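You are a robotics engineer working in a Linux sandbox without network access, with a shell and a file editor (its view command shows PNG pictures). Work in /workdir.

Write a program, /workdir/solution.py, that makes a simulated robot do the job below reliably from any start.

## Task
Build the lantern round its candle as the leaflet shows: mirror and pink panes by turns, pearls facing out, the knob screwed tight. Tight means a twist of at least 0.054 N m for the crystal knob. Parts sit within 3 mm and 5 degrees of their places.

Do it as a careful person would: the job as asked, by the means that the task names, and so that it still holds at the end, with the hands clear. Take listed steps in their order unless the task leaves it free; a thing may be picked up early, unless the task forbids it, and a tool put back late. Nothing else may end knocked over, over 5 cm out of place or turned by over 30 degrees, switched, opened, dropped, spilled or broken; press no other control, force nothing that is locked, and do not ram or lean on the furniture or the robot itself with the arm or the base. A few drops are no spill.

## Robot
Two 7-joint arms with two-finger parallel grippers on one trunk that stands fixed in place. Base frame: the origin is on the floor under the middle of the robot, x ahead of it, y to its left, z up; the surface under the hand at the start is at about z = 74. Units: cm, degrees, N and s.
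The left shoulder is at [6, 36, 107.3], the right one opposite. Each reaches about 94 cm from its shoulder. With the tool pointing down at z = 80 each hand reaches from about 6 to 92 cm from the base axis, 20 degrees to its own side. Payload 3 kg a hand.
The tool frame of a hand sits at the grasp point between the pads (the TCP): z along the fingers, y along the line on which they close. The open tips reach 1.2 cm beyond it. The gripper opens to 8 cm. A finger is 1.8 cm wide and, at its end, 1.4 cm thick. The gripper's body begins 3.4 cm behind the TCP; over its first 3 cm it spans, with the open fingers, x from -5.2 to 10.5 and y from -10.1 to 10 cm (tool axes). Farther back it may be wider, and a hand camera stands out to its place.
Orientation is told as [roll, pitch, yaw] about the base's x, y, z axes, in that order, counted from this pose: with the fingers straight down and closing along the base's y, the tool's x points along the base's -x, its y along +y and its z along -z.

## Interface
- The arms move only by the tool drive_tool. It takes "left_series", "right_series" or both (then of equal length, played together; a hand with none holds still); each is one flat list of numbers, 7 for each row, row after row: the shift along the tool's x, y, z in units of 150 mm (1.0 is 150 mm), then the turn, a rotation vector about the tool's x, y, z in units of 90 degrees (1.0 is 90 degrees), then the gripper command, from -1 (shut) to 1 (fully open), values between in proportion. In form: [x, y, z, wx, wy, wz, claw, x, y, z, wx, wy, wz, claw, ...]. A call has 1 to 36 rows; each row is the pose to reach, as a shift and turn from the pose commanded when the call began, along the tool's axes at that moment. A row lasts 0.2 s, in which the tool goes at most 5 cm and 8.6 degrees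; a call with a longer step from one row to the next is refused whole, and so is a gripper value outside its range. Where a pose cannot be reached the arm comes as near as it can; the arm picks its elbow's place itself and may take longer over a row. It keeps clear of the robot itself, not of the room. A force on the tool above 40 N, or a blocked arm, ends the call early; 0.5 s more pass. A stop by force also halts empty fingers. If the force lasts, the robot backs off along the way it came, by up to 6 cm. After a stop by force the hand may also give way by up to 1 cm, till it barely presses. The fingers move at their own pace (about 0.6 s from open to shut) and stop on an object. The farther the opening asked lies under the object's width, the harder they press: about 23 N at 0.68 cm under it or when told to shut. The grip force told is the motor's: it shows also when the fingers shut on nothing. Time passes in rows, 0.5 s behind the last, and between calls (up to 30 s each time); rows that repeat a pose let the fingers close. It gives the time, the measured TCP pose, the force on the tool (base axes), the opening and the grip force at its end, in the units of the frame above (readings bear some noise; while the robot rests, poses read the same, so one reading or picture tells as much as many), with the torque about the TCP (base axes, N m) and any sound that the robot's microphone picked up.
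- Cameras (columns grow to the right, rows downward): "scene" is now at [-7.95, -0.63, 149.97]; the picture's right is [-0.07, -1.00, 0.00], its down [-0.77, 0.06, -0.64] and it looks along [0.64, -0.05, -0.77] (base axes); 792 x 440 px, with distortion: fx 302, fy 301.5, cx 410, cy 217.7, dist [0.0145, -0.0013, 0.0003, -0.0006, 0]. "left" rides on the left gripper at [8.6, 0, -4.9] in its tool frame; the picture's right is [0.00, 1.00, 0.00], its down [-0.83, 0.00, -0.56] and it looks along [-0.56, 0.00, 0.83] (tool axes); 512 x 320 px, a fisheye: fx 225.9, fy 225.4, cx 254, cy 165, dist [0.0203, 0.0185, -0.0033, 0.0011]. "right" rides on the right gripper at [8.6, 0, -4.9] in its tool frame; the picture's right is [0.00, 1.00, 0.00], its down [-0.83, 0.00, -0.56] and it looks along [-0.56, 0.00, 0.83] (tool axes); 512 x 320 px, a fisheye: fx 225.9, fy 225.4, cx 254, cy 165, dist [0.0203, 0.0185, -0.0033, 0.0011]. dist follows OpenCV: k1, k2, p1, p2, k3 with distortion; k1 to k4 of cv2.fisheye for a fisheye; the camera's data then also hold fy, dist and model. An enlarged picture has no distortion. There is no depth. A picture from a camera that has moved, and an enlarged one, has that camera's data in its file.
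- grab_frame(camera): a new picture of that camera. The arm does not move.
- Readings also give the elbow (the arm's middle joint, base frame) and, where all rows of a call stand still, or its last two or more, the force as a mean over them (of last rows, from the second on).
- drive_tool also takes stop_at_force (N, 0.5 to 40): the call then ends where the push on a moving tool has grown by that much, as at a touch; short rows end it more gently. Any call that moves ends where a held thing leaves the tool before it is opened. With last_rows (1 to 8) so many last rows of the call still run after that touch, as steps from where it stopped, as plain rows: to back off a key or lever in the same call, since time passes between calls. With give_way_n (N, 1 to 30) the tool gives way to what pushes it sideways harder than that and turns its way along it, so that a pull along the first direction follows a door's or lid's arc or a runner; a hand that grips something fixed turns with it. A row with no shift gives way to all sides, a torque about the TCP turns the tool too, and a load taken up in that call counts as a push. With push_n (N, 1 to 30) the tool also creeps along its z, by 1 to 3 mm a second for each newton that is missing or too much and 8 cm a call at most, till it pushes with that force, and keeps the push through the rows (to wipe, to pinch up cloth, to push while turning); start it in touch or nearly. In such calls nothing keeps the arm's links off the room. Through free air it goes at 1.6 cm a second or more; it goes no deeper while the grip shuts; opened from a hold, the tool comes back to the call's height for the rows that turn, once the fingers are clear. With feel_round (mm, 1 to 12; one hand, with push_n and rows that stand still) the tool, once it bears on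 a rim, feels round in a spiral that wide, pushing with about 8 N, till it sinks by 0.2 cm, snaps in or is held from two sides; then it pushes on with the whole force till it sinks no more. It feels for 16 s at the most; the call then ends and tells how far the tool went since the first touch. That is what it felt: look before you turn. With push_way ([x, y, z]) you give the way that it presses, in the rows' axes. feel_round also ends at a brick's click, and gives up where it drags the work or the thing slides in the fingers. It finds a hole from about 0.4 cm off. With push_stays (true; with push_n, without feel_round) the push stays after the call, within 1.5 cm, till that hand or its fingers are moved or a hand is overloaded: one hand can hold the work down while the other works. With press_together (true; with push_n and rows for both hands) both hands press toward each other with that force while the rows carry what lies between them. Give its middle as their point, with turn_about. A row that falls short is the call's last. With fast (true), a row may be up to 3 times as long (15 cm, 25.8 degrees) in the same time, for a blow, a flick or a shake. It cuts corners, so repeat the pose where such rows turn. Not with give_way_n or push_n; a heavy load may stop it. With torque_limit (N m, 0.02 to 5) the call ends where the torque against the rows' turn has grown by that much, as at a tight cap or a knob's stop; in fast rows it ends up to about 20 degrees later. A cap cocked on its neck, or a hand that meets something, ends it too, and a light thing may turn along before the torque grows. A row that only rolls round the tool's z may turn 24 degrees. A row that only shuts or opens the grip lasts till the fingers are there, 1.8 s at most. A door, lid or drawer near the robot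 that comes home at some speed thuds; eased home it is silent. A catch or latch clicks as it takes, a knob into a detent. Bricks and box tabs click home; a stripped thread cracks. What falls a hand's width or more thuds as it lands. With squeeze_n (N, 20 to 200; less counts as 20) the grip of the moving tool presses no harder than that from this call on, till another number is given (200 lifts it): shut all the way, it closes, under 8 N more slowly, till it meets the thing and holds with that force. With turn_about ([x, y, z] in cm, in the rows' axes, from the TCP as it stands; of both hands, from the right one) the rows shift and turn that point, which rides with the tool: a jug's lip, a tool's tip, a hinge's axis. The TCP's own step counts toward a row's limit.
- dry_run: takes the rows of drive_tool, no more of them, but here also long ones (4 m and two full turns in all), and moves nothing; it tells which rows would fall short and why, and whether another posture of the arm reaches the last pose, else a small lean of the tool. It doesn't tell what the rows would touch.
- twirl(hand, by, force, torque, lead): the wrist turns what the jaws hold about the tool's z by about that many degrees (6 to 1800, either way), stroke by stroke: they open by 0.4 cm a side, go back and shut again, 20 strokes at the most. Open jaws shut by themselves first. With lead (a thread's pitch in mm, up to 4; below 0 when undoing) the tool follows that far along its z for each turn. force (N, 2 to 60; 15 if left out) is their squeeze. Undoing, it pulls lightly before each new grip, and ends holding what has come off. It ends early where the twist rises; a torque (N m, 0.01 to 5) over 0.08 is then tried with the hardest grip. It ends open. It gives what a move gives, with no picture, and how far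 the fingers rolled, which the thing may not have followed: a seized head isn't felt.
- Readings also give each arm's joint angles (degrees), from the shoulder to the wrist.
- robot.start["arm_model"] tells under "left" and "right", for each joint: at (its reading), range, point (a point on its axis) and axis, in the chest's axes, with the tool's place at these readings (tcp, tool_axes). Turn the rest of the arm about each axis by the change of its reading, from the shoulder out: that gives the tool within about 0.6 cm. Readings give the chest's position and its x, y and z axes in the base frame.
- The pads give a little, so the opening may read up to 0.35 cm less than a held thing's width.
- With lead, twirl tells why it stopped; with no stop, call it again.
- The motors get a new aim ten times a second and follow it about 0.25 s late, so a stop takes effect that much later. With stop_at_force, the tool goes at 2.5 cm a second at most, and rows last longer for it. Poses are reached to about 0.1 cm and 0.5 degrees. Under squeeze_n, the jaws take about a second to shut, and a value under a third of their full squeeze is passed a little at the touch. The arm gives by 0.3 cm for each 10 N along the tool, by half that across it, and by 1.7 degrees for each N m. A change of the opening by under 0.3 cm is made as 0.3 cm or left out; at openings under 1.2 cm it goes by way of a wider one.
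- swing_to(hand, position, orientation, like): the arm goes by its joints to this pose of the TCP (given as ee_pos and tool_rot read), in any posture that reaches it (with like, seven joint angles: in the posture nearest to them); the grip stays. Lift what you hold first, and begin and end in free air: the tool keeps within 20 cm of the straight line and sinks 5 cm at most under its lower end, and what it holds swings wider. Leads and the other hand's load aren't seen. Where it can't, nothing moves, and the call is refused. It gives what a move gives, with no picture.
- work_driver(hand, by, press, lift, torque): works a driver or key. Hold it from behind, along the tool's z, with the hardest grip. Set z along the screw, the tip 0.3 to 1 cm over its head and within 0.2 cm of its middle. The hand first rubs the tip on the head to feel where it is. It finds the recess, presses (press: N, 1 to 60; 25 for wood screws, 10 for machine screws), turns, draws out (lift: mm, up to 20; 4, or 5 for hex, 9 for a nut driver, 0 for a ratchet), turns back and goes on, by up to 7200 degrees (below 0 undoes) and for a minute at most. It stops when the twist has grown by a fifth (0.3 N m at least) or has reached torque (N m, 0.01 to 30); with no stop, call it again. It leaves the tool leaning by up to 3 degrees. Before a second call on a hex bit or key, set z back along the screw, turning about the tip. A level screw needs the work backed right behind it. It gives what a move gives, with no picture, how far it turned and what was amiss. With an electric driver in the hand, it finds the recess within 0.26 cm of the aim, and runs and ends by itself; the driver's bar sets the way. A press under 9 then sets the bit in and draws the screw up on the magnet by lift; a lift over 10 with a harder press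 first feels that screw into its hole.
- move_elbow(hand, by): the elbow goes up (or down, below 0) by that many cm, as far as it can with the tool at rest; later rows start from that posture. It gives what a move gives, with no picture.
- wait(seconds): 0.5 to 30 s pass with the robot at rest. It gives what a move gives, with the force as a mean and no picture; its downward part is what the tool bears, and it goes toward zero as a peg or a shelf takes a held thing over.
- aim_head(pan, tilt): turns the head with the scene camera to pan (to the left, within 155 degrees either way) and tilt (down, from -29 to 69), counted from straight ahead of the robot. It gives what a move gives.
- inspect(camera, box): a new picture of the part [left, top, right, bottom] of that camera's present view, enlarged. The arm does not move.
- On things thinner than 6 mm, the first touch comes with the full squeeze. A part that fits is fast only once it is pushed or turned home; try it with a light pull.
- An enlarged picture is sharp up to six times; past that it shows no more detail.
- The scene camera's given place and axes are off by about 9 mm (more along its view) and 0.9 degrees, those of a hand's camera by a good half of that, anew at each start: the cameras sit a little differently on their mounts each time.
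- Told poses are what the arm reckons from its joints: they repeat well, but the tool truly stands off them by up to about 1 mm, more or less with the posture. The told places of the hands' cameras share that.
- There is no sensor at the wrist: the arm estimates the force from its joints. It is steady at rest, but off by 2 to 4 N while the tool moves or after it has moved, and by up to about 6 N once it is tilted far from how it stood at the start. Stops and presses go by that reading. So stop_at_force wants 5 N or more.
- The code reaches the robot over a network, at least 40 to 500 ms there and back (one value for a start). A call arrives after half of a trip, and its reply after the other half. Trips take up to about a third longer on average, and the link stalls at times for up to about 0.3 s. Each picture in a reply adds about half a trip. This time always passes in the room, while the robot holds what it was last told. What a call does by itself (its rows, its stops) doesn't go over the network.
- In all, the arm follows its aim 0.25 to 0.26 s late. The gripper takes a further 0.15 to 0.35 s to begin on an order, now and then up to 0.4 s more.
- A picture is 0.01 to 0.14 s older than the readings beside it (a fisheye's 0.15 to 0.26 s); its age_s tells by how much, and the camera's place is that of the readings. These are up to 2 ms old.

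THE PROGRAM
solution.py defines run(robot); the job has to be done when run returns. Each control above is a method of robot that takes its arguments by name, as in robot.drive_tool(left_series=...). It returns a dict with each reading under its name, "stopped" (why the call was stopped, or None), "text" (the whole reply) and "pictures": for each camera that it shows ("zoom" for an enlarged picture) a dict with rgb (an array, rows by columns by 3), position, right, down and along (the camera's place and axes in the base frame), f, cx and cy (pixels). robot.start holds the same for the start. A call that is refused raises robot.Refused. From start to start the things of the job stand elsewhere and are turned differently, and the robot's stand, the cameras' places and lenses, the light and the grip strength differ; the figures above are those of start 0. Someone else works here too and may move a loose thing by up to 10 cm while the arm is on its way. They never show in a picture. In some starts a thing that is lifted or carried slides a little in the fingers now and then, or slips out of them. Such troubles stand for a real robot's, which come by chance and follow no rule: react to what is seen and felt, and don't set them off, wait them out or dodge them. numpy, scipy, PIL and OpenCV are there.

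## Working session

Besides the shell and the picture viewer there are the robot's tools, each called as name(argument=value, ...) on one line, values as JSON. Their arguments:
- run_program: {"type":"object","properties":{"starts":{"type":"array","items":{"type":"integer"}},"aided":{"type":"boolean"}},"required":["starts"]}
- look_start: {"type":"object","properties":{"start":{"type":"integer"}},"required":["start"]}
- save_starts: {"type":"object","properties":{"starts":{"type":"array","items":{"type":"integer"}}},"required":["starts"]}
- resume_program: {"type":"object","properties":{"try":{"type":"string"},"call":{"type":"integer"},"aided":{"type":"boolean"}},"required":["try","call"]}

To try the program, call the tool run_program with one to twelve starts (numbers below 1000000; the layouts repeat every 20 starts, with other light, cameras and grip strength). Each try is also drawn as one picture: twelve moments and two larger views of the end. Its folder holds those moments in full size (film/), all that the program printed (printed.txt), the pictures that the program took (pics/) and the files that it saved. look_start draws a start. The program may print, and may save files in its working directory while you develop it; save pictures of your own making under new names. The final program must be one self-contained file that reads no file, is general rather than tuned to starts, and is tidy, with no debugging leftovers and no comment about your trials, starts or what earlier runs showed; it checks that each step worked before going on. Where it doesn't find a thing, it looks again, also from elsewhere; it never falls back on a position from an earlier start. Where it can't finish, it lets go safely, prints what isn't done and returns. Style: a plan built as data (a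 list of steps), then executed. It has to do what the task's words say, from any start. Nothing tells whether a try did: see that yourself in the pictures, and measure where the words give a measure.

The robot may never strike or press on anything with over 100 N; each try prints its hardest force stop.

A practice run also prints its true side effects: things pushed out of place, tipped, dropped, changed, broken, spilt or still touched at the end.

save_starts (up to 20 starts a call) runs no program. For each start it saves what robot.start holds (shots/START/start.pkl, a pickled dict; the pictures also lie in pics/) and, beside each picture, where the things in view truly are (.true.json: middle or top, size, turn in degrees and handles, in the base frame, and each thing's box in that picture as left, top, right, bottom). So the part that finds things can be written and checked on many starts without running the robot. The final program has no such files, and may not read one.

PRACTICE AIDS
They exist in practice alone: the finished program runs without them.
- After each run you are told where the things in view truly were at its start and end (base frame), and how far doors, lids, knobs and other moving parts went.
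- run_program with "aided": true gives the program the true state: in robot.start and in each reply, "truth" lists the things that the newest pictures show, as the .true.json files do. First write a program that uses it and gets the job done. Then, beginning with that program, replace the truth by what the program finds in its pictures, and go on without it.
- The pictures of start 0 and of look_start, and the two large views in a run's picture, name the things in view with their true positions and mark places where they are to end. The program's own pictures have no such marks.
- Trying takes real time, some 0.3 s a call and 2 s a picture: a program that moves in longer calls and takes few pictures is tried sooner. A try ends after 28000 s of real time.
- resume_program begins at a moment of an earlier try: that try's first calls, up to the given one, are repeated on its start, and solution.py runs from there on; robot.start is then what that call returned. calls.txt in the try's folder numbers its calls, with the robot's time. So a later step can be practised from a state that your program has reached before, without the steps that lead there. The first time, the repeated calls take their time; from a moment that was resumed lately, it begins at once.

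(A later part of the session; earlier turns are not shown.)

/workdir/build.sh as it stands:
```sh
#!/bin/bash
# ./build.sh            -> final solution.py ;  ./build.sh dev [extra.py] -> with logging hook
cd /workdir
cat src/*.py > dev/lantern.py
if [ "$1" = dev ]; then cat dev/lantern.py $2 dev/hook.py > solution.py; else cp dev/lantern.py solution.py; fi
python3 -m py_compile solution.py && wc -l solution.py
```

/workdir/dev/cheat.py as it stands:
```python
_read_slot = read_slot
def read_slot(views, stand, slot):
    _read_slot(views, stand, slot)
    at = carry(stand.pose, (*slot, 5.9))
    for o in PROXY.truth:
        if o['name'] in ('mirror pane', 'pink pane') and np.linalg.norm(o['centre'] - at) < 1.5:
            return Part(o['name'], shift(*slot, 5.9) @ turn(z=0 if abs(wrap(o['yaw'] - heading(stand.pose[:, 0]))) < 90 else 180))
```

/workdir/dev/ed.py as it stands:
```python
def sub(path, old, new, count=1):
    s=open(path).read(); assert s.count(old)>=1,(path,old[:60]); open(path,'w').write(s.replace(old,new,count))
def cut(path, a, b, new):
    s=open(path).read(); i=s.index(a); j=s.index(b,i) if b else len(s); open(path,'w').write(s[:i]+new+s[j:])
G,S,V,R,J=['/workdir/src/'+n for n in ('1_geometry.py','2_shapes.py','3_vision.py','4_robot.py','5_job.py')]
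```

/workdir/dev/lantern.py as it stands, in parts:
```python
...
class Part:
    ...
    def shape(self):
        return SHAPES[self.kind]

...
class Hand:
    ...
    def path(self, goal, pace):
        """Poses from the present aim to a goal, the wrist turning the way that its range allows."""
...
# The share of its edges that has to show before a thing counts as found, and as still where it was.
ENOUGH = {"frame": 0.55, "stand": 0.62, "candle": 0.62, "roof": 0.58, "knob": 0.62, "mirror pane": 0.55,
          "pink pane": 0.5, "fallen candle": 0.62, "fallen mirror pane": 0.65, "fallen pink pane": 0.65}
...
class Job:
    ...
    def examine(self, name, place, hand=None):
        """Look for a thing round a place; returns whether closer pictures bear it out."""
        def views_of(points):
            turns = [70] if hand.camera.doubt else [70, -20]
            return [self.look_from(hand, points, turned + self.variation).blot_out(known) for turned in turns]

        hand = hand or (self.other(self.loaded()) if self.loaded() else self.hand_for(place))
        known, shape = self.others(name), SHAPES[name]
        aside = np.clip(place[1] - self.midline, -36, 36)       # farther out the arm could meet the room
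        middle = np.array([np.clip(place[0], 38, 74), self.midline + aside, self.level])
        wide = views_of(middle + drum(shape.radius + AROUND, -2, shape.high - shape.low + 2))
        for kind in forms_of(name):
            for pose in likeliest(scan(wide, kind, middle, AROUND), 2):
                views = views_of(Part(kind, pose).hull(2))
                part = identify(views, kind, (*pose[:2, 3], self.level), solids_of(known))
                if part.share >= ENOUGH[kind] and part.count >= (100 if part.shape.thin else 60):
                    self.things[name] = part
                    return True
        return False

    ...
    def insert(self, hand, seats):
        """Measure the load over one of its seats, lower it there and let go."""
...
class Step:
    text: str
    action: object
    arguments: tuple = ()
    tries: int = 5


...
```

```bash
cd /workdir && grep -h "identify" runs/022_start100/out.txt runs/022_start96/out.txt | grep knob | cut -c1-140; python3 dev/summary.py 017 | cut -c1-170
```

```text
   [324] identify 0.8s: knob 0.98/161 err -0.07 -0.13 0.30 yaw 1.2 tilt 80.0/80
   [352] identify 0.8s: knob 0.99/160 err 0.02 -0.06 0.17 yaw 0.7 tilt 80.0/80
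   [379] identify 0.9s: knob 0.91/129 err 0.05 -0.05 0.26 yaw 0.0 tilt 0.0/0
   [408] identify 0.9s: knob 0.47/160 err 2.95 -14.80 -15.23 yaw 0.0 tilt 80.0/0
   [415] identify 0.8s: knob 0.83/53 err -0.83 4.98 -15.57 yaw 0.0 tilt 80.0/0
   [435] identify 0.8s: knob 0.41/175 err 22.05 28.99 -14.56 yaw 0.0 tilt 80.0/0
   [441] identify 0.8s: knob 0.48/162 err 18.20 25.91 -14.08 yaw 0.0 tilt 80.0/0
   [456] identify 0.8s: knob 0.44/188 err 24.56 4.57 -14.07 yaw 0.0 tilt 80.0/0
   [462] identify 0.9s: knob 0.43/188 err 24.17 4.51 -14.42 yaw 0.0 tilt 80.0/0
   [477] identify 0.7s: knob 0.30/155 err -15.18 -13.74 -15.34 yaw 0.0 tilt 80.0/0
   [483] identify 0.7s: knob 0.85/54 err -0.64 5.43 -14.48 yaw 0.0 tilt 80.0/0
   [504] identify 0.7s: knob 0.42/174 err 23.47 29.20 -15.21 yaw 0.0 tilt 80.0/0
   [510] identify 0.8s: knob 0.40/187 err 21.14 39.59 -14.08 yaw 0.0 tilt 80.0/0
   [525] identify 0.7s: knob 0.41/165 err 21.80 8.05 -14.14 yaw 0.0 tilt 80.0/0
   [531] identify 0.7s: knob 0.41/187 err 24.20 4.59 -14.40 yaw 0.0 tilt 80.0/0
   [358] identify 0.9s: knob 0.92/133 err -0.01 0.05 0.24 yaw 0.0 tilt 0.0/0
   [384] identify 0.9s: knob 0.47/167 err 10.19 31.26 0.18 yaw -14.7 tilt 80.0/80
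   [391] identify 0.9s: knob 0.83/46 err -6.05 17.63 -0.65 yaw 99.0 tilt 0.0/80
   [411] identify 0.7s: knob 0.91/163 err 0.04 0.01 0.06 yaw -103.5 tilt 80.0/80
   [438] identify 0.7s: knob 0.96/174 err -0.02 -0.04 0.21 yaw -103.1 tilt 80.0/80
   [466] identify 0.8s: knob 0.97/132 err -0.00 0.01 0.12 yaw 0.0 tilt 0.0/0
017/74 slide a mirror pane into side 1: no mirror pane is left in the stand
017/75 set the knob on the stud: the knob is no longer where it was
017/79 stand the candle in the ring: the candle is no longer where it was
017/79 set the knob on the stud: the knob does not keep still over its place
017/81 stand the candle in the ring: the right hand did not get to [ 50. -23.  98.]: stopped in row 4 (right hand): the held thing left the tool; the command
017/81 the candle is not held as it should be
017/81 slide a mirror pane into side 1: the mirror pane slid in the fingers and is back in its slot
017/81 slide a mirror pane into side 3: the mirror pane does not show in its place
017/81 slide a pink pane into side 4: the pink pane stuck 9.0 cm over its place
017/81 set the knob on the stud: the right hand did not get to [ 51. -23.  83.]: stopped in row 1 (right hand): the held thing left the tool; the commanded p
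017/81 the knob is not held as it should be
017/81 set the knob on the stud: the fingers met something over the knob
017/81 set the knob on the stud: the left hand did not get to [66. -1. 81.]: stopped in row 4 (left hand): the force on the tool passed its limit at 56 N (th
017/81 set the knob on the stud: the fingers met something over the knob
017/81 set the knob on the stud: the fingers met something over the knob
017/81 Not done: set the knob on the stud; screw the knob tight; take the hands away
017/82 set the knob on the stud: the knob is no longer where it was
home_in candle             n 14 share 0.08 (017/79:70) base 0.08 xy 0.13/5.23 (017/79:70) z 0.18/0.28 (017/74:70) tilt 0.0/0.0
home_in frame              n120 share 0.65 (017/74:47) base 0.65 xy 0.57/1.29 (017/82:23) z 0.40/1.68 (017/74:55) tilt 0.4/1.3
home_in knob               n 34 share 0.20 (017/82:348) base 0.20 xy 0.15/6.76 (017/82:348) z 0.19/0.36 (017/79:415) tilt 0.0/0.0
home_in roof               n 24 share 0.72 (017/75:309) base 0.72 xy 0.13/0.24 (017/75:309) z 0.14/0.27 (017/74:333) tilt 0.1/0.5
home_in stand              n 87 share 0.77 (017/81:168) base 0.77 xy 0.09/0.17 (017/76:213) z 0.03/0.16 (017/74:117) tilt 0.0/0.0
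identify candle            n 14 share 0.99 (017/71:65) base 0.99 xy 0.15/0.19 (017/80:67) z 0.18/0.28 (017/74:66) tilt 0.0/0.0
identify frame             n 24 share 0.77 (017/74:38) base 0.77 xy 0.63/1.09 (017/71:36) z 0.45/1.64 (017/74:38) tilt 0.4/1.2
identify knob              n 39 share 0.18 (017/81:522) base 0.18 xy 0.14/14.38 (017/81:502) z 0.19/1.08 (017/81:516) tilt 0.0/0.0
identify roof              n 12 share 0.81 (017/80:307) base 0.81 xy 0.13/0.18 (017/78:304) z 0.15/0.27 (017/74:329) tilt 0.1/0.4
identify stand             n 14 share 0.80 (017/74:107) base 0.80 xy 0.08/0.14 (017/81:127) z 0.04/0.19 (017/74:107) tilt 0.0/0.0
pair candle hover          n 12 share 0.88 (017/82:82) base 0.73 xy 0.06/0.09 (017/75:84) z 0.07/0.15 (017/79:98) tilt 0.3/1.1
pair candle seat           n 12 share 0.84 (017/71:95) base 0.76 xy 0.05/0.11 (017/82:93) z 0.06/0.10 (017/71:95) tilt 0.6/1.3
pair knob hover            n 64 share 0.77 (017/80:444) base 0.80 xy 0.02/0.13 (017/82:480) z 0.08/0.11 (017/75:501) tilt 0.0/4.6
pair knob seat             n 11 share 0.83 (017/76:378) base 0.84 xy 0.01/0.13 (017/76:378) z 0.10/0.11 (017/72:421) tilt 0.0/0.0
pair mirror pane hover     n 37 share 0.81 (017/81:185) base 0.80 xy 0.06/0.17 (017/79:148) z 0.02/0.10 (017/74:186) tilt 0.2/0.5
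pair mirror pane seat      n 36 share 0.52 (017/81:258) base 0.77 xy 0.06/0.12 (017/81:258) z 0.01/0.07 (017/81:258) tilt 0.0/0.0
pair pink pane hover       n 37 share 0.64 (017/71:283) base 0.78 xy 0.05/0.31 (017/81:346) z 0.03/1.84 (017/79:238) tilt 0.3/1.0
pair pink pane seat        n 36 share 0.60 (017/72:292) base 0.82 xy 0.06/0.14 (017/82:234) z 0.01/0.06 (017/71:294) tilt 0.0/0.0
pair roof hover            n 12 share 0.79 (017/72:322) base 0.67 xy 0.06/0.11 (017/77:323) z 0.03/0.05 (017/78:321) tilt 0.3/0.6
```

```bash
cd /workdir && python3 - <<'EOF'
import sys; sys.path.insert(0,'dev')
from ed import *
sub(J,'"roof": 0.58, "knob": 0.62,','"roof": 0.58, "knob": 0.7,')
sub(J,'(100 if part.shape.thin else 60)','(100 if part.shape.thin else 75)')
sub(J,'    tries: int = 5','    tries: int = 7')
EOF
cat dev/trace.py dev/cheat.py > /tmp/x.py; ./build.sh dev /tmp/x.py; (timeout 500 python3 dev/mock.py 1 > /dev/null 2>&1 &  timeout 500 python3 dev/mock.py 2 > /dev/null 2>&1; wait); grep -v '^   \[' /tmp/mock1/out.txt | tail -20; grep -v '^   \[' /tmp/mock2/out.txt | tail -20
```

```text
1743 solution.py
Done: stand the candle in the ring
Done: slide a mirror pane into side 1
Done: slide a mirror pane into side 5
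Done: slide a mirror pane into side 3
Done: slide a pink pane into side 0
Done: slide a pink pane into side 2
Done: slide a pink pane into side 4
Done: put the roof on
Done: set the knob on the stud
Done: screw the knob tight
Done: take the hands away
candle [ -0.     0.     4.78  -0.     0.   -91.  ]
roof [   0.      0.     12.     -0.     -0.01 -120.01]
knob [-0.    0.   18.35  0.    0.   -3.  ]
mirror pane [  -4.16    2.4     6.5    -0.02    0.01 -120.  ]
pink pane [ -4.16  -2.4    6.5   -0.01  -0.04 -60.04]
mirror pane [ 0.   -4.8   6.5   0.   -0.   -0.03]
pink pane [  0.     4.8    6.5    0.22  -0.02 179.99]
mirror pane [  4.16   2.4    6.5    0.     0.01 120.02]
pink pane [ 4.15 -2.4   6.5   0.01 -0.02 59.99]
Done: stand the candle in the ring
Done: slide a mirror pane into side 1
Done: slide a mirror pane into side 5
Done: slide a mirror pane into side 3
Done: slide a pink pane into side 0
Done: slide a pink pane into side 2
Done: slide a pink pane into side 4
Done: put the roof on
Done: set the knob on the stud
Done: screw the knob tight
Done: take the hands away
candle [  -0.     -0.      4.78   -0.      0.02 -179.03]
roof [  -0.     -0.     12.      0.      0.   -120.01]
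knob [  -0.      0.     18.35   -0.     -0.   -160.  ]
mirror pane [ 4.16 -2.39  6.5  -0.    0.04 60.12]
pink pane [  4.16   2.4    6.5   -0.01   0.04 120.03]
mirror pane [   0.      4.8     6.5    -0.     -0.03 -179.9 ]
pink pane [ 0.   -4.8   6.5   0.03  0.02  0.02]
mirror pane [ -4.16  -2.4    6.5    0.02   0.02 -59.84]
pink pane [  -4.16    2.4     6.5     0.04   -0.02 -119.98]
```

```bash
cd /workdir && ./build.sh dev dev/trace.py
```

```text
1736 solution.py
```

run_program(starts=[102,103,104,105,106,107,108,109,110,111,112,113], aided=true)

```text
start 102: the program ran to its end; ended at 996 s after 537 calls; force stops 0; side effects: none; picture: runs/023_start102/film.png
truly, at the start (base frame, cm): lantern frame middle [48.9, -9.6, 79.0], turned 160.0 degrees; pillar candle middle [43.1, -39.5, 79.3], turned -74.0 degrees; mirror pane middle [51.8, 15.6, 79.9], turned -92.0 degrees; pink pane middle [51.5, 7.6, 79.9], turned -92.0 degrees; mirror pane middle [45.8, 15.9, 79.9], turned -92.0 degrees; pink pane middle [45.5, 7.9, 79.9], turned -92.0 degrees; mirror pane middle [39.8, 16.1, 79.9], turned -92.0 degrees; pink pane middle [39.6, 8.1, 79.9], turned -92.0 degrees; lantern roof middle [56.9, -35.9, 78.8], turned 2.0 degrees; crystal knob middle [46.8, -44.5, 76.2], turned -163.0 degrees; pane stand middle [45.9, 11.9, 75.3], turned -92.0 degrees; roof stand middle [51.4, -41.3, 74.9], turned -74.0 degrees; lantern leaflet middle [84.7, 12.5, 87.3], turned -100.0 degrees
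truly, at the end (base frame, cm): lantern frame middle [48.9, -9.6, 79.0], turned 160.0 degrees; pillar candle middle [48.9, -9.6, 79.5], turned -19.0 degrees; mirror pane middle [53.8, -8.7, 80.5], turned 101.0 degrees; pink pane middle [52.1, -13.4, 80.5], turned 41.0 degrees; mirror pane middle [47.2, -14.3, 80.5], turned -19.0 degrees; pink pane middle [50.6, -4.9, 80.5], turned 160.0 degrees; mirror pane middle [45.7, -5.7, 80.5], turned -140.0 degrees; pink pane middle [44.0, -10.5, 80.5], turned -80.0 degrees; lantern roof middle [48.8, -9.6, 87.0], turned 40.0 degrees; crystal knob middle [48.8, -9.6, 91.9], turned 65.0 degrees; roof stand middle [51.4, -41.3, 74.9], turned -74.0 degrees

start 103: the program ran to its end; ended at 838 s after 485 calls; force stops 0; side effects: none; picture: runs/023_start103/film.png
truly, at the start (base frame, cm): lantern frame middle [59.0, 2.7, 79.0], turned -115.0 degrees; pillar candle middle [52.8, -19.4, 79.3], turned -7.0 degrees; mirror pane middle [62.9, 32.6, 79.9], turned -78.0 degrees; pink pane middle [64.5, 24.7, 79.9], turned -78.0 degrees; mirror pane middle [57.0, 31.3, 79.9], turned -78.0 degrees; pink pane middle [58.7, 23.5, 79.9], turned -78.0 degrees; mirror pane middle [51.1, 30.1, 79.9], turned -78.0 degrees; pink pane middle [52.8, 22.2, 79.9], turned -78.0 degrees; lantern roof middle [65.3, -18.7, 78.8], turned -29.0 degrees; crystal knob middle [48.7, -28.1, 76.2], turned -45.0 degrees; pane stand middle [58.0, 27.4, 75.3], turned -78.0 degrees; roof stand middle [57.8, -22.6, 74.9], turned -92.0 degrees; lantern leaflet middle [90.4, 33.5, 87.3], turned -82.0 degrees
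truly, at the end (base frame, cm): lantern frame middle [59.0, 2.7, 79.0], turned -115.0 degrees; pillar candle middle [59.0, 2.7, 79.5], turned -2.0 degrees; mirror pane middle [63.1, 5.7, 80.5], turned 125.0 degrees; pink pane middle [63.5, 0.7, 80.5], turned 65.0 degrees; mirror pane middle [59.5, -2.2, 80.5], turned 5.0 degrees; pink pane middle [58.5, 7.7, 80.5], turned -175.0 degrees; mirror pane middle [54.5, 4.9, 80.5], turned -114.0 degrees; pink pane middle [54.9, -0.1, 80.5], turned -55.0 degrees; lantern roof middle [59.0, 2.7, 87.0], turned -56.0 degrees; crystal knob middle [59.0, 2.7, 91.9], turned 30.0 degrees; pane stand middle [58.1, 27.5, 75.3], turned -78.0 degrees

start 104: the program ran to its end; ended at 1079 s after 505 calls; force stops 0; side effects: none; picture: runs/023_start104/film.png
truly, at the start (base frame, cm): lantern frame middle [48.7, 1.1, 79.0], turned 96.0 degrees; pillar candle middle [44.3, -23.8, 79.3], turned 17.0 degrees; mirror pane middle [52.9, 26.9, 79.9], turned -72.0 degrees; pink pane middle [55.3, 19.2, 79.9], turned -72.0 degrees; mirror pane middle [47.2, 25.1, 79.9], turned -72.0 degrees; pink pane middle [49.6, 17.4, 79.9], turned -72.0 degrees; mirror pane middle [41.5, 23.2, 79.9], turned -72.0 degrees; pink pane middle [43.9, 15.6, 79.9], turned -72.0 degrees; lantern roof middle [58.3, -17.4, 78.5], turned 35.0 degrees; crystal knob middle [41.6, -33.7, 76.2], turned -33.0 degrees; pane stand middle [48.6, 21.3, 75.3], turned -72.0 degrees; roof stand middle [49.5, -27.0, 74.9], turned -90.0 degrees; lantern leaflet middle [78.6, 30.7, 87.3], turned -88.0 degrees
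truly, at the end (base frame, cm): lantern frame middle [48.7, 1.1, 79.0], turned 96.0 degrees; pillar candle middle [48.7, 1.1, 79.5], turned 52.0 degrees; mirror pane middle [53.6, 1.6, 80.5], turned 96.0 degrees; pink pane middle [51.6, -3.0, 80.5], turned 36.0 degrees; mirror pane middle [46.6, -3.4, 80.5], turned -24.0 degrees; pink pane middle [50.7, 5.7, 80.5], turned 156.0 degrees; mirror pane middle [45.7, 5.1, 80.5], turned -144.0 degrees; pink pane middle [43.7, 0.6, 80.5], turned -84.0 degrees; lantern roof middle [48.7, 1.1, 87.0], turned 34.0 degrees; crystal knob middle [48.7, 1.1, 91.9], turned 41.0 degrees; roof stand middle [49.5, -27.0, 74.9], turned -90.0 degrees; pane stand middle [48.6, 21.3, 75.3], turned -73.0 degrees

start 105: the program ran to its end; ended at 768 s after 435 calls; force stops 0; side effects: none; picture: runs/023_start105/film.png
truly, at the start (base frame, cm): lantern frame middle [58.9, -2.7, 79.0], turned 177.0 degrees; pillar candle middle [52.6, -21.2, 79.3], turned -117.0 degrees; mirror pane middle [60.3, 28.4, 79.9], turned -63.0 degrees; pink pane middle [63.9, 21.3, 79.9], turned -63.0 degrees; mirror pane middle [54.9, 25.7, 79.9], turned -63.0 degrees; pink pane middle [58.6, 18.6, 79.9], turned -63.0 degrees; mirror pane middle [49.6, 23.0, 79.9], turned -63.0 degrees; pink pane middle [53.2, 15.8, 79.9], turned -63.0 degrees; lantern roof middle [68.0, -23.8, 78.7], turned 3.0 degrees; crystal knob middle [50.6, -31.9, 76.8], turned -98.0 degrees; roof stand middle [58.7, -28.0, 74.9], turned -98.0 degrees; pane stand middle [56.9, 22.2, 75.3], turned -63.0 degrees
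truly, at the end (base frame, cm): lantern frame middle [58.9, -2.7, 79.0], turned 177.0 degrees; pillar candle middle [58.9, -2.7, 79.5], turned -119.0 degrees; mirror pane middle [63.3, -0.4, 80.5], turned 117.0 degrees; pink pane middle [63.1, -5.4, 80.5], turned 57.0 degrees; mirror pane middle [58.7, -7.7, 80.5], turned -3.0 degrees; pink pane middle [59.1, 2.3, 80.5], turned 177.0 degrees; mirror pane middle [54.6, 0.0, 80.5], turned -123.0 degrees; pink pane middle [54.4, -5.0, 80.5], turned -62.0 degrees; lantern roof middle [58.9, -2.7, 87.0], turned -3.0 degrees; crystal knob middle [58.9, -2.7, 91.9], turned -50.0 degrees; roof stand middle [58.7, -28.0, 74.9], turned -98.0 degrees

start 106: the program ran to its end; ended at 1093 s after 511 calls; force stops 0; side effects: none; picture: runs/023_start106/film.png
truly, at the start (base frame, cm): lantern frame middle [67.7, 7.7, 79.0], turned -136.0 degrees; pillar candle middle [52.7, -12.1, 79.3], turned -92.0 degrees; mirror pane middle [63.2, 38.3, 79.9], turned -91.0 degrees; pink pane middle [63.0, 30.3, 79.9], turned -91.0 degrees; mirror pane middle [57.2, 38.4, 79.9], turned -91.0 degrees; pink pane middle [57.0, 30.4, 79.9], turned -91.0 degrees; mirror pane middle [51.2, 38.5, 79.9], turned -91.0 degrees; pink pane middle [51.0, 30.5, 79.9], turned -91.0 degrees; lantern roof middle [67.1, -13.3, 78.8], turned 141.0 degrees; crystal knob middle [52.3, -18.5, 76.2], turned -19.0 degrees; pane stand middle [57.3, 34.4, 75.3], turned -91.0 degrees; roof stand middle [60.1, -16.4, 74.9], turned -92.0 degrees
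truly, at the end (base frame, cm): lantern frame middle [67.7, 7.7, 79.0], turned -136.0 degrees; pillar candle middle [67.6, 7.7, 79.5], turned -63.0 degrees; mirror pane middle [72.5, 8.9, 80.5], turned 104.0 degrees; pink pane middle [71.2, 4.1, 80.5], turned 44.0 degrees; mirror pane middle [66.3, 2.9, 80.5], turned -16.0 degrees; pink pane middle [69.1, 12.5, 80.5], turned 164.0 degrees; mirror pane middle [64.2, 11.3, 80.5], turned -136.0 degrees; pink pane middle [62.8, 6.4, 80.5], turned -76.0 degrees; lantern roof middle [67.6, 7.7, 87.0], turned 164.0 degrees; crystal knob middle [67.6, 7.7, 91.9], turned 119.0 degrees; pane stand middle [57.2, 34.4, 75.3], turned -91.0 degrees

start 107: the program ran to its end; ended at 1046 s after 534 calls; force stops 0; side effects: none; picture: runs/023_start107/film.png
truly, at the start (base frame, cm): lantern frame middle [51.3, 1.3, 79.0], turned 117.0 degrees; pillar candle middle [36.5, -18.3, 79.3], turned -89.0 degrees; mirror pane middle [48.5, 28.4, 79.9], turned -109.0 degrees; pink pane middle [45.8, 20.9, 79.9], turned -109.0 degrees; mirror pane middle [42.8, 30.4, 79.9], turned -109.0 degrees; pink pane middle [40.2, 22.9, 79.9], turned -109.0 degrees; mirror pane middle [37.1, 32.4, 79.9], turned -109.0 degrees; pink pane middle [34.5, 24.8, 79.9], turned -109.0 degrees; lantern roof middle [53.1, -17.0, 78.7], turned -15.0 degrees; crystal knob middle [40.9, -24.0, 76.2], turned 173.0 degrees; pane stand middle [41.7, 26.6, 75.3], turned -109.0 degrees; roof stand middle [44.0, -22.1, 74.9], turned -89.0 degrees; lantern leaflet middle [78.7, 20.9, 87.3], turned -88.0 degrees
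truly, at the end (base frame, cm): lantern frame middle [51.4, 1.4, 79.0], turned 116.0 degrees; pillar candle middle [51.3, 1.5, 79.5], turned -108.0 degrees; mirror pane middle [55.8, 3.6, 80.5], turned 116.0 degrees; pink pane middle [55.5, -1.4, 80.5], turned 56.0 degrees; mirror pane middle [51.0, -3.6, 80.5], turned -5.0 degrees; pink pane middle [51.7, 6.4, 80.5], turned 176.0 degrees; mirror pane middle [47.2, 4.2, 80.5], turned -124.0 degrees; pink pane middle [46.9, -0.8, 80.5], turned -64.0 degrees; lantern roof middle [51.4, 1.4, 87.0], turned -65.0 degrees; crystal knob middle [51.4, 1.4, 91.9], turned 141.0 degrees; pane stand middle [41.6, 26.6, 75.3], turned -109.0 degrees; roof stand middle [44.0, -22.2, 74.9], turned -89.0 degrees

start 108: the program ran to its end; ended at 923 s after 528 calls; force stops 0; side effects: none; picture: runs/023_start108/film.png
truly, at the start (base frame, cm): lantern frame middle [58.3, -8.0, 79.0], turned 108.0 degrees; pillar candle middle [50.8, -28.7, 79.3], turned -86.0 degrees; mirror pane middle [63.5, 15.4, 79.9], turned -98.0 degrees; pink pane middle [62.3, 7.4, 79.9], turned -98.0 degrees; mirror pane middle [57.5, 16.2, 79.9], turned -98.0 degrees; pink pane middle [56.4, 8.3, 79.9], turned -98.0 degrees; mirror pane middle [51.6, 17.0, 79.9], turned -98.0 degrees; pink pane middle [50.5, 9.1, 79.9], turned -98.0 degrees; lantern roof middle [65.1, -38.3, 78.8], turned -37.0 degrees; crystal knob middle [52.3, -39.8, 76.2], turned 170.0 degrees; roof stand middle [58.6, -32.2, 74.9], turned -86.0 degrees; pane stand middle [57.1, 12.2, 75.3], turned -98.0 degrees; lantern leaflet middle [89.8, 12.5, 87.3], turned -78.0 degrees
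truly, at the end (base frame, cm): lantern frame middle [58.3, -8.1, 79.0], turned 107.0 degrees; pillar candle middle [58.3, -8.1, 79.5], turned -99.0 degrees; mirror pane middle [63.0, -6.6, 80.5], turned 107.0 degrees; pink pane middle [61.9, -11.4, 80.5], turned 47.0 degrees; mirror pane middle [57.2, -13.0, 80.5], turned -13.0 degrees; pink pane middle [59.4, -3.2, 80.5], turned 167.0 degrees; mirror pane middle [54.6, -4.7, 80.5], turned -133.0 degrees; pink pane middle [53.5, -9.6, 80.5], turned -73.0 degrees; lantern roof middle [58.3, -8.1, 87.0], turned -14.0 degrees; crystal knob middle [58.3, -8.1, 91.9], turned -17.0 degrees; roof stand middle [58.6, -32.2, 74.9], turned -86.0 degrees

start 109: the program ran to its end; ended at 809 s after 439 calls; force stops 0; side effects: none; picture: runs/023_start109/film.png
truly, at the start (base frame, cm): lantern frame middle [58.0, 1.8, 79.0], turned -33.0 degrees; pillar candle middle [51.4, -26.8, 79.3], turned 152.0 degrees; mirror pane middle [62.9, 28.8, 79.9], turned -83.0 degrees; pink pane middle [63.8, 20.8, 79.9], turned -83.0 degrees; mirror pane middle [56.9, 28.1, 79.9], turned -83.0 degrees; pink pane middle [57.9, 20.1, 79.9], turned -83.0 degrees; mirror pane middle [51.0, 27.4, 79.9], turned -83.0 degrees; pink pane middle [51.9, 19.4, 79.9], turned -83.0 degrees; lantern roof middle [65.8, -27.4, 78.8], turned -27.0 degrees; crystal knob middle [52.9, -33.4, 76.8], turned -81.0 degrees; pane stand middle [57.6, 24.1, 75.3], turned -83.0 degrees; roof stand middle [59.5, -27.3, 74.9], turned -81.0 degrees
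truly, at the end (base frame, cm): lantern frame middle [58.0, 1.8, 79.0], turned -33.0 degrees; pillar candle middle [58.1, 1.8, 79.5], turned 179.0 degrees; mirror pane middle [63.1, 1.5, 80.5], turned 87.0 degrees; pink pane middle [60.3, -2.6, 80.5], turned 27.0 degrees; mirror pane middle [55.3, -2.4, 80.5], turned -33.0 degrees; pink pane middle [60.8, 5.9, 80.5], turned 147.0 degrees; mirror pane middle [55.8, 6.3, 80.5], turned -153.0 degrees; pink pane middle [53.0, 2.1, 80.5], turned -93.0 degrees; lantern roof middle [58.0, 1.8, 87.0], turned 27.0 degrees; crystal knob middle [58.0, 1.8, 91.9], turned -45.0 degrees; roof stand middle [59.5, -27.3, 74.9], turned -81.0 degrees; pane stand middle [57.6, 24.1, 75.3], turned -83.0 degrees

start 110: the program ran to its end; ended at 995 s after 490 calls; force stops 0; side effects: none; picture: runs/023_start110/film.png
truly, at the start (base frame, cm): lantern frame middle [55.0, -1.5, 79.0], turned 56.0 degrees; pillar candle middle [46.0, -23.1, 79.3], turned -94.0 degrees; mirror pane middle [62.0, 25.2, 79.9], turned -90.0 degrees; pink pane middle [62.0, 17.2, 79.9], turned -90.0 degrees; mirror pane middle [56.0, 25.2, 79.9], turned -90.0 degrees; pink pane middle [56.0, 17.2, 79.9], turned -90.0 degrees; mirror pane middle [50.0, 25.2, 79.9], turned -90.0 degrees; pink pane middle [50.0, 17.2, 79.9], turned -90.0 degrees; lantern roof middle [58.3, -27.9, 78.8], turned -94.0 degrees; crystal knob middle [47.5, -34.9, 76.2], turned 155.0 degrees; pane stand middle [56.2, 21.2, 75.3], turned -90.0 degrees; roof stand middle [53.3, -27.6, 74.9], turned -94.0 degrees
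truly, at the end (base frame, cm): lantern frame middle [55.0, -1.6, 79.0], turned 56.0 degrees; pillar candle middle [55.0, -1.6, 79.5], turned -98.0 degrees; mirror pane middle [59.5, 0.6, 80.5], turned 115.0 degrees; pink pane middle [59.1, -4.4, 80.5], turned 55.0 degrees; mirror pane middle [54.6, -6.5, 80.5], turned -5.0 degrees; pink pane middle [55.4, 3.4, 80.5], turned 175.0 degrees; mirror pane middle [50.9, 1.3, 80.5], turned -125.0 degrees; pink pane middle [50.4, -3.7, 80.5], turned -65.0 degrees; lantern roof middle [55.0, -1.5, 87.0], turned -66.0 degrees; crystal knob middle [55.0, -1.5, 91.9], turned 18.0 degrees; roof stand middle [53.3, -27.6, 74.9], turned -93.0 degrees

start 111: the program ran to its end; ended at 842 s after 435 calls; force stops 0; side effects: none; picture: runs/023_start111/film.png
truly, at the start (base frame, cm): lantern frame middle [57.1, -14.9, 79.0], turned -54.0 degrees; pillar candle middle [40.4, -30.7, 79.3], turned -54.0 degrees; mirror pane middle [56.3, 9.1, 79.9], turned -90.0 degrees; pink pane middle [56.4, 1.1, 79.9], turned -90.0 degrees; mirror pane middle [50.3, 9.0, 79.9], turned -90.0 degrees; pink pane middle [50.4, 1.0, 79.9], turned -90.0 degrees; mirror pane middle [44.3, 9.0, 79.9], turned -90.0 degrees; pink pane middle [44.4, 1.0, 79.9], turned -90.0 degrees; lantern roof middle [57.6, -45.7, 78.6], turned 25.0 degrees; crystal knob middle [42.0, -42.0, 76.8], turned -90.0 degrees; roof stand middle [49.5, -37.0, 74.9], turned -90.0 degrees; pane stand middle [50.6, 5.0, 75.3], turned -90.0 degrees; lantern leaflet middle [82.1, 13.4, 87.3], turned -85.0 degrees
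truly, at the end (base frame, cm): lantern frame middle [57.0, -14.9, 79.0], turned -57.0 degrees; pillar candle middle [57.0, -14.9, 79.5], turned -50.0 degrees; mirror pane middle [61.2, -12.1, 80.5], turned 123.0 degrees; pink pane middle [61.5, -17.1, 80.5], turned 64.0 degrees; mirror pane middle [57.4, -19.9, 80.5], turned 3.0 degrees; pink pane middle [56.8, -9.9, 80.5], turned -177.0 degrees; mirror pane middle [52.6, -12.6, 80.5], turned -117.0 degrees; pink pane middle [52.8, -17.6, 80.5], turned -57.0 degrees; lantern roof middle [57.0, -14.9, 87.0], turned 62.0 degrees; crystal knob middle [57.0, -14.9, 91.9], turned -68.0 degrees; roof stand middle [49.5, -37.0, 74.9], turned -90.0 degrees

start 112: the program ran to its end; ended at 878 s after 506 calls; force stops 0; side effects: none; picture: runs/023_start112/film.png
truly, at the start (base frame, cm): lantern frame middle [54.3, -16.0, 79.0], turned 57.0 degrees; pillar candle middle [41.7, -32.7, 79.3], turned -106.0 degrees; mirror pane middle [54.1, 13.5, 79.9], turned -90.0 degrees; pink pane middle [54.0, 5.5, 79.9], turned -90.0 degrees; mirror pane middle [48.1, 13.5, 79.9], turned -90.0 degrees; pink pane middle [48.0, 5.5, 79.9], turned -90.0 degrees; mirror pane middle [42.1, 13.5, 79.9], turned -90.0 degrees; pink pane middle [42.0, 5.5, 79.9], turned -90.0 degrees; lantern roof middle [57.1, -45.6, 78.8], turned -179.0 degrees; crystal knob middle [46.8, -41.6, 76.2], turned 27.0 degrees; lantern leaflet middle [78.9, 18.3, 87.3], turned -79.0 degrees; pane stand middle [48.3, 9.5, 75.3], turned -90.0 degrees; roof stand middle [50.6, -37.1, 74.9], turned -87.0 degrees
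truly, at the end (base frame, cm): lantern frame middle [54.3, -16.0, 79.0], turned 57.0 degrees; mirror pane middle [58.7, -13.8, 80.5], turned 117.0 degrees; pink pane middle [58.5, -18.7, 80.5], turned 57.0 degrees; mirror pane middle [54.1, -21.0, 80.5], turned -3.0 degrees; pink pane middle [54.6, -11.0, 80.5], turned 177.0 degrees; mirror pane middle [50.1, -13.3, 80.5], turned -123.0 degrees; pink pane middle [49.9, -18.4, 80.5], turned -63.0 degrees; lantern roof middle [54.3, -16.1, 87.0], turned 177.0 degrees; crystal knob middle [42.2, -33.1, 76.2], turned -19.0 degrees; roof stand middle [50.6, -37.1, 74.9], turned -87.0 degrees

start 113: the program ran to its end; ended at 927 s after 432 calls; force stops 0; side effects: none; picture: runs/023_start113/film.png
truly, at the start (base frame, cm): lantern frame middle [69.7, 4.4, 79.0], turned 68.0 degrees; pillar candle middle [59.5, -17.2, 79.3], turned -7.0 degrees; mirror pane middle [66.8, 30.1, 79.9], turned -84.0 degrees; pink pane middle [67.7, 22.1, 79.9], turned -84.0 degrees; mirror pane middle [60.8, 29.4, 79.9], turned -84.0 degrees; pink pane middle [61.7, 21.5, 79.9], turned -84.0 degrees; mirror pane middle [54.8, 28.8, 79.9], turned -84.0 degrees; pink pane middle [55.7, 20.8, 79.9], turned -84.0 degrees; lantern roof middle [67.1, -27.0, 78.8], turned 68.0 degrees; crystal knob middle [56.5, -23.9, 76.8], turned -117.0 degrees; pane stand middle [61.4, 25.5, 75.3], turned -84.0 degrees; roof stand middle [65.5, -22.9, 74.9], turned -117.0 degrees; lantern leaflet middle [95.4, 29.7, 87.3], turned -93.0 degrees
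truly, at the end (base frame, cm): lantern frame middle [69.7, 4.4, 79.0], turned 67.0 degrees; pillar candle middle [69.7, 4.4, 79.5], turned 0.0 degrees; mirror pane middle [73.7, 7.4, 80.5], turned 127.0 degrees; pink pane middle [74.3, 2.5, 80.5], turned 67.0 degrees; mirror pane middle [70.4, -0.6, 80.5], turned 8.0 degrees; pink pane middle [69.1, 9.3, 80.5], turned -173.0 degrees; mirror pane middle [65.1, 6.3, 80.5], turned -113.0 degrees; pink pane middle [65.7, 1.3, 80.5], turned -52.0 degrees; lantern roof middle [69.6, 4.4, 87.0], turned 67.0 degrees; crystal knob middle [69.6, 4.4, 91.9], turned -105.0 degrees
```

```bash
cd /workdir; mkdir -p old/src_023 && cp src/*.py old/src_023/; for d in runs/023*; do echo "== $d"; grep -v '^   \[' $d/out.txt | grep -v '^Done' | cut -c1-220; done; python3 dev/summary.py 023 | grep -v '^023' | cut -c1-170
```

```text
== runs/023_start102
  put the roof on: the right hand did not get to [ 57. -36.  98.]: stopped in row 1 (right hand): the held thing left the tool; the commanded pose is now the measured one
  the roof is not held as it should be
  set the knob on the stud: the knob is no longer where it was
== runs/023_start103
== runs/023_start104
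  put the roof on: the roof is no longer where it was
== runs/023_start105
== runs/023_start106
  set the knob on the stud: the right hand did not get to [ 53. -12.  80.]: stopped in row 2 (right hand): the held thing left the tool; the commanded pose is now the measured one
  the knob is not held as it should be
== runs/023_start107
  set the knob on the stud: the knob is no longer where it was
== runs/023_start108
  slide a mirror pane into side 1: the mirror pane has its pearls on the other face
  slide a mirror pane into side 1: the mirror pane has its pearls on the other face
  slide a mirror pane into side 1: the mirror pane has its pearls on the other face
  slide a mirror pane into side 1: the mirror pane has its pearls on the other face
== runs/023_start109
== runs/023_start110
== runs/023_start111
== runs/023_start112
  stand the candle in the ring: the candle is no longer where it was
  set the knob on the stud: the right hand did not get to [ 41. -33.  98.]: it is out of reach
  the right hand did not get to [ 41. -33.  98.]: it is out of reach
  set the knob on the stud: the right hand did not get to [ 40. -33.  97.]: it is out of reach
  the right hand did not get to [ 40. -33.  98.]: it is out of reach
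  set the knob on the stud: the right hand did not get to [ 42. -33.  81.]: it is out of reach
  set the knob on the stud: the right hand did not get to [ 42. -33.  81.]: it is out of reach
  set the knob on the stud: the right hand did not get to [ 42. -33.  81.]: it is out of reach
  set the knob on the stud: the right hand did not get to [ 42. -33.  81.]: it is out of reach
  set the knob on the stud: the right hand did not get to [ 42. -33.  81.]: it is out of reach
Not done: set the knob on the stud; screw the knob tight; take the hands away
== runs/023_start113
home_in candle             n 13 share 0.20 (023/112:73) base 0.20 xy 0.13/5.05 (023/112:73) z 0.18/0.29 (023/108:71) tilt 0.0/0.0
home_in frame              n120 share 0.73 (023/103:48) base 0.73 xy 0.55/1.10 (023/113:47) z 0.18/1.07 (023/105:29) tilt 0.4/0.9
home_in knob               n 31 share 0.08 (023/102:442) base 0.08 xy 0.15/8.62 (023/107:387) z 0.22/0.40 (023/113:360) tilt 0.0/0.0
home_in roof               n 26 share 0.14 (023/104:316) base 0.14 xy 0.12/7.32 (023/104:316) z 0.15/0.79 (023/104:316) tilt 0.1/5.7
home_in stand              n 84 share 0.77 (023/111:122) base 0.77 xy 0.09/0.25 (023/106:274) z 0.05/0.11 (023/107:118) tilt 0.0/0.0
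identify candle            n 13 share 0.96 (023/105:70) base 0.96 xy 0.14/0.17 (023/110:69) z 0.18/0.29 (023/108:66) tilt 0.0/0.0
identify frame             n 24 share 0.81 (023/103:38) base 0.81 xy 0.48/1.15 (023/109:37) z 0.19/1.02 (023/105:14) tilt 0.3/0.9
identify knob              n 36 share 0.83 (023/108:452) base 0.83 xy 0.13/0.25 (023/106:433) z 0.22/0.40 (023/113:356) tilt 0.0/0.0
identify roof              n 14 share 0.81 (023/105:317) base 0.81 xy 0.11/0.20 (023/106:312) z 0.15/0.20 (023/106:312) tilt 0.1/0.4
identify stand             n 12 share 0.79 (023/104:111) base 0.79 xy 0.10/0.18 (023/106:112) z 0.05/0.09 (023/106:112) tilt 0.0/0.0
pair candle hover          n 12 share 0.89 (023/103:87) base 0.76 xy 0.05/0.11 (023/110:87) z 0.10/0.14 (023/105:89) tilt 0.3/0.6
pair candle seat           n 12 share 0.83 (023/102:97) base 0.76 xy 0.04/0.09 (023/104:97) z 0.06/0.08 (023/112:118) tilt 0.4/1.0
pair knob hover            n 55 share 0.83 (023/106:471) base 0.80 xy 0.01/0.13 (023/104:476) z 0.09/0.11 (023/103:478) tilt 0.0/3.4
pair knob seat             n 11 share 0.89 (023/109:391) base 0.85 xy 0.01/0.04 (023/109:391) z 0.10/0.11 (023/113:385) tilt 0.0/0.0
pair mirror pane hover     n 40 share 0.79 (023/108:138) base 0.83 xy 0.05/0.42 (023/108:165) z 0.03/0.08 (023/108:156) tilt 0.2/0.5
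pair mirror pane seat      n 36 share 0.55 (023/103:152) base 0.80 xy 0.05/0.15 (023/103:152) z 0.01/0.20 (023/110:212) tilt 0.0/0.0
pair pink pane hover       n 36 share 0.68 (023/108:265) base 0.80 xy 0.05/0.18 (023/111:230) z 0.03/1.75 (023/112:306) tilt 0.3/0.9
pair pink pane seat        n 36 share 0.54 (023/113:269) base 0.82 xy 0.05/0.13 (023/113:269) z 0.01/0.08 (023/113:269) tilt 0.0/0.0
pair roof hover            n 12 share 0.75 (023/103:331) base 0.63 xy 0.07/0.12 (023/110:332) z 0.03/0.06 (023/104:351) tilt 0.2/0.4
```

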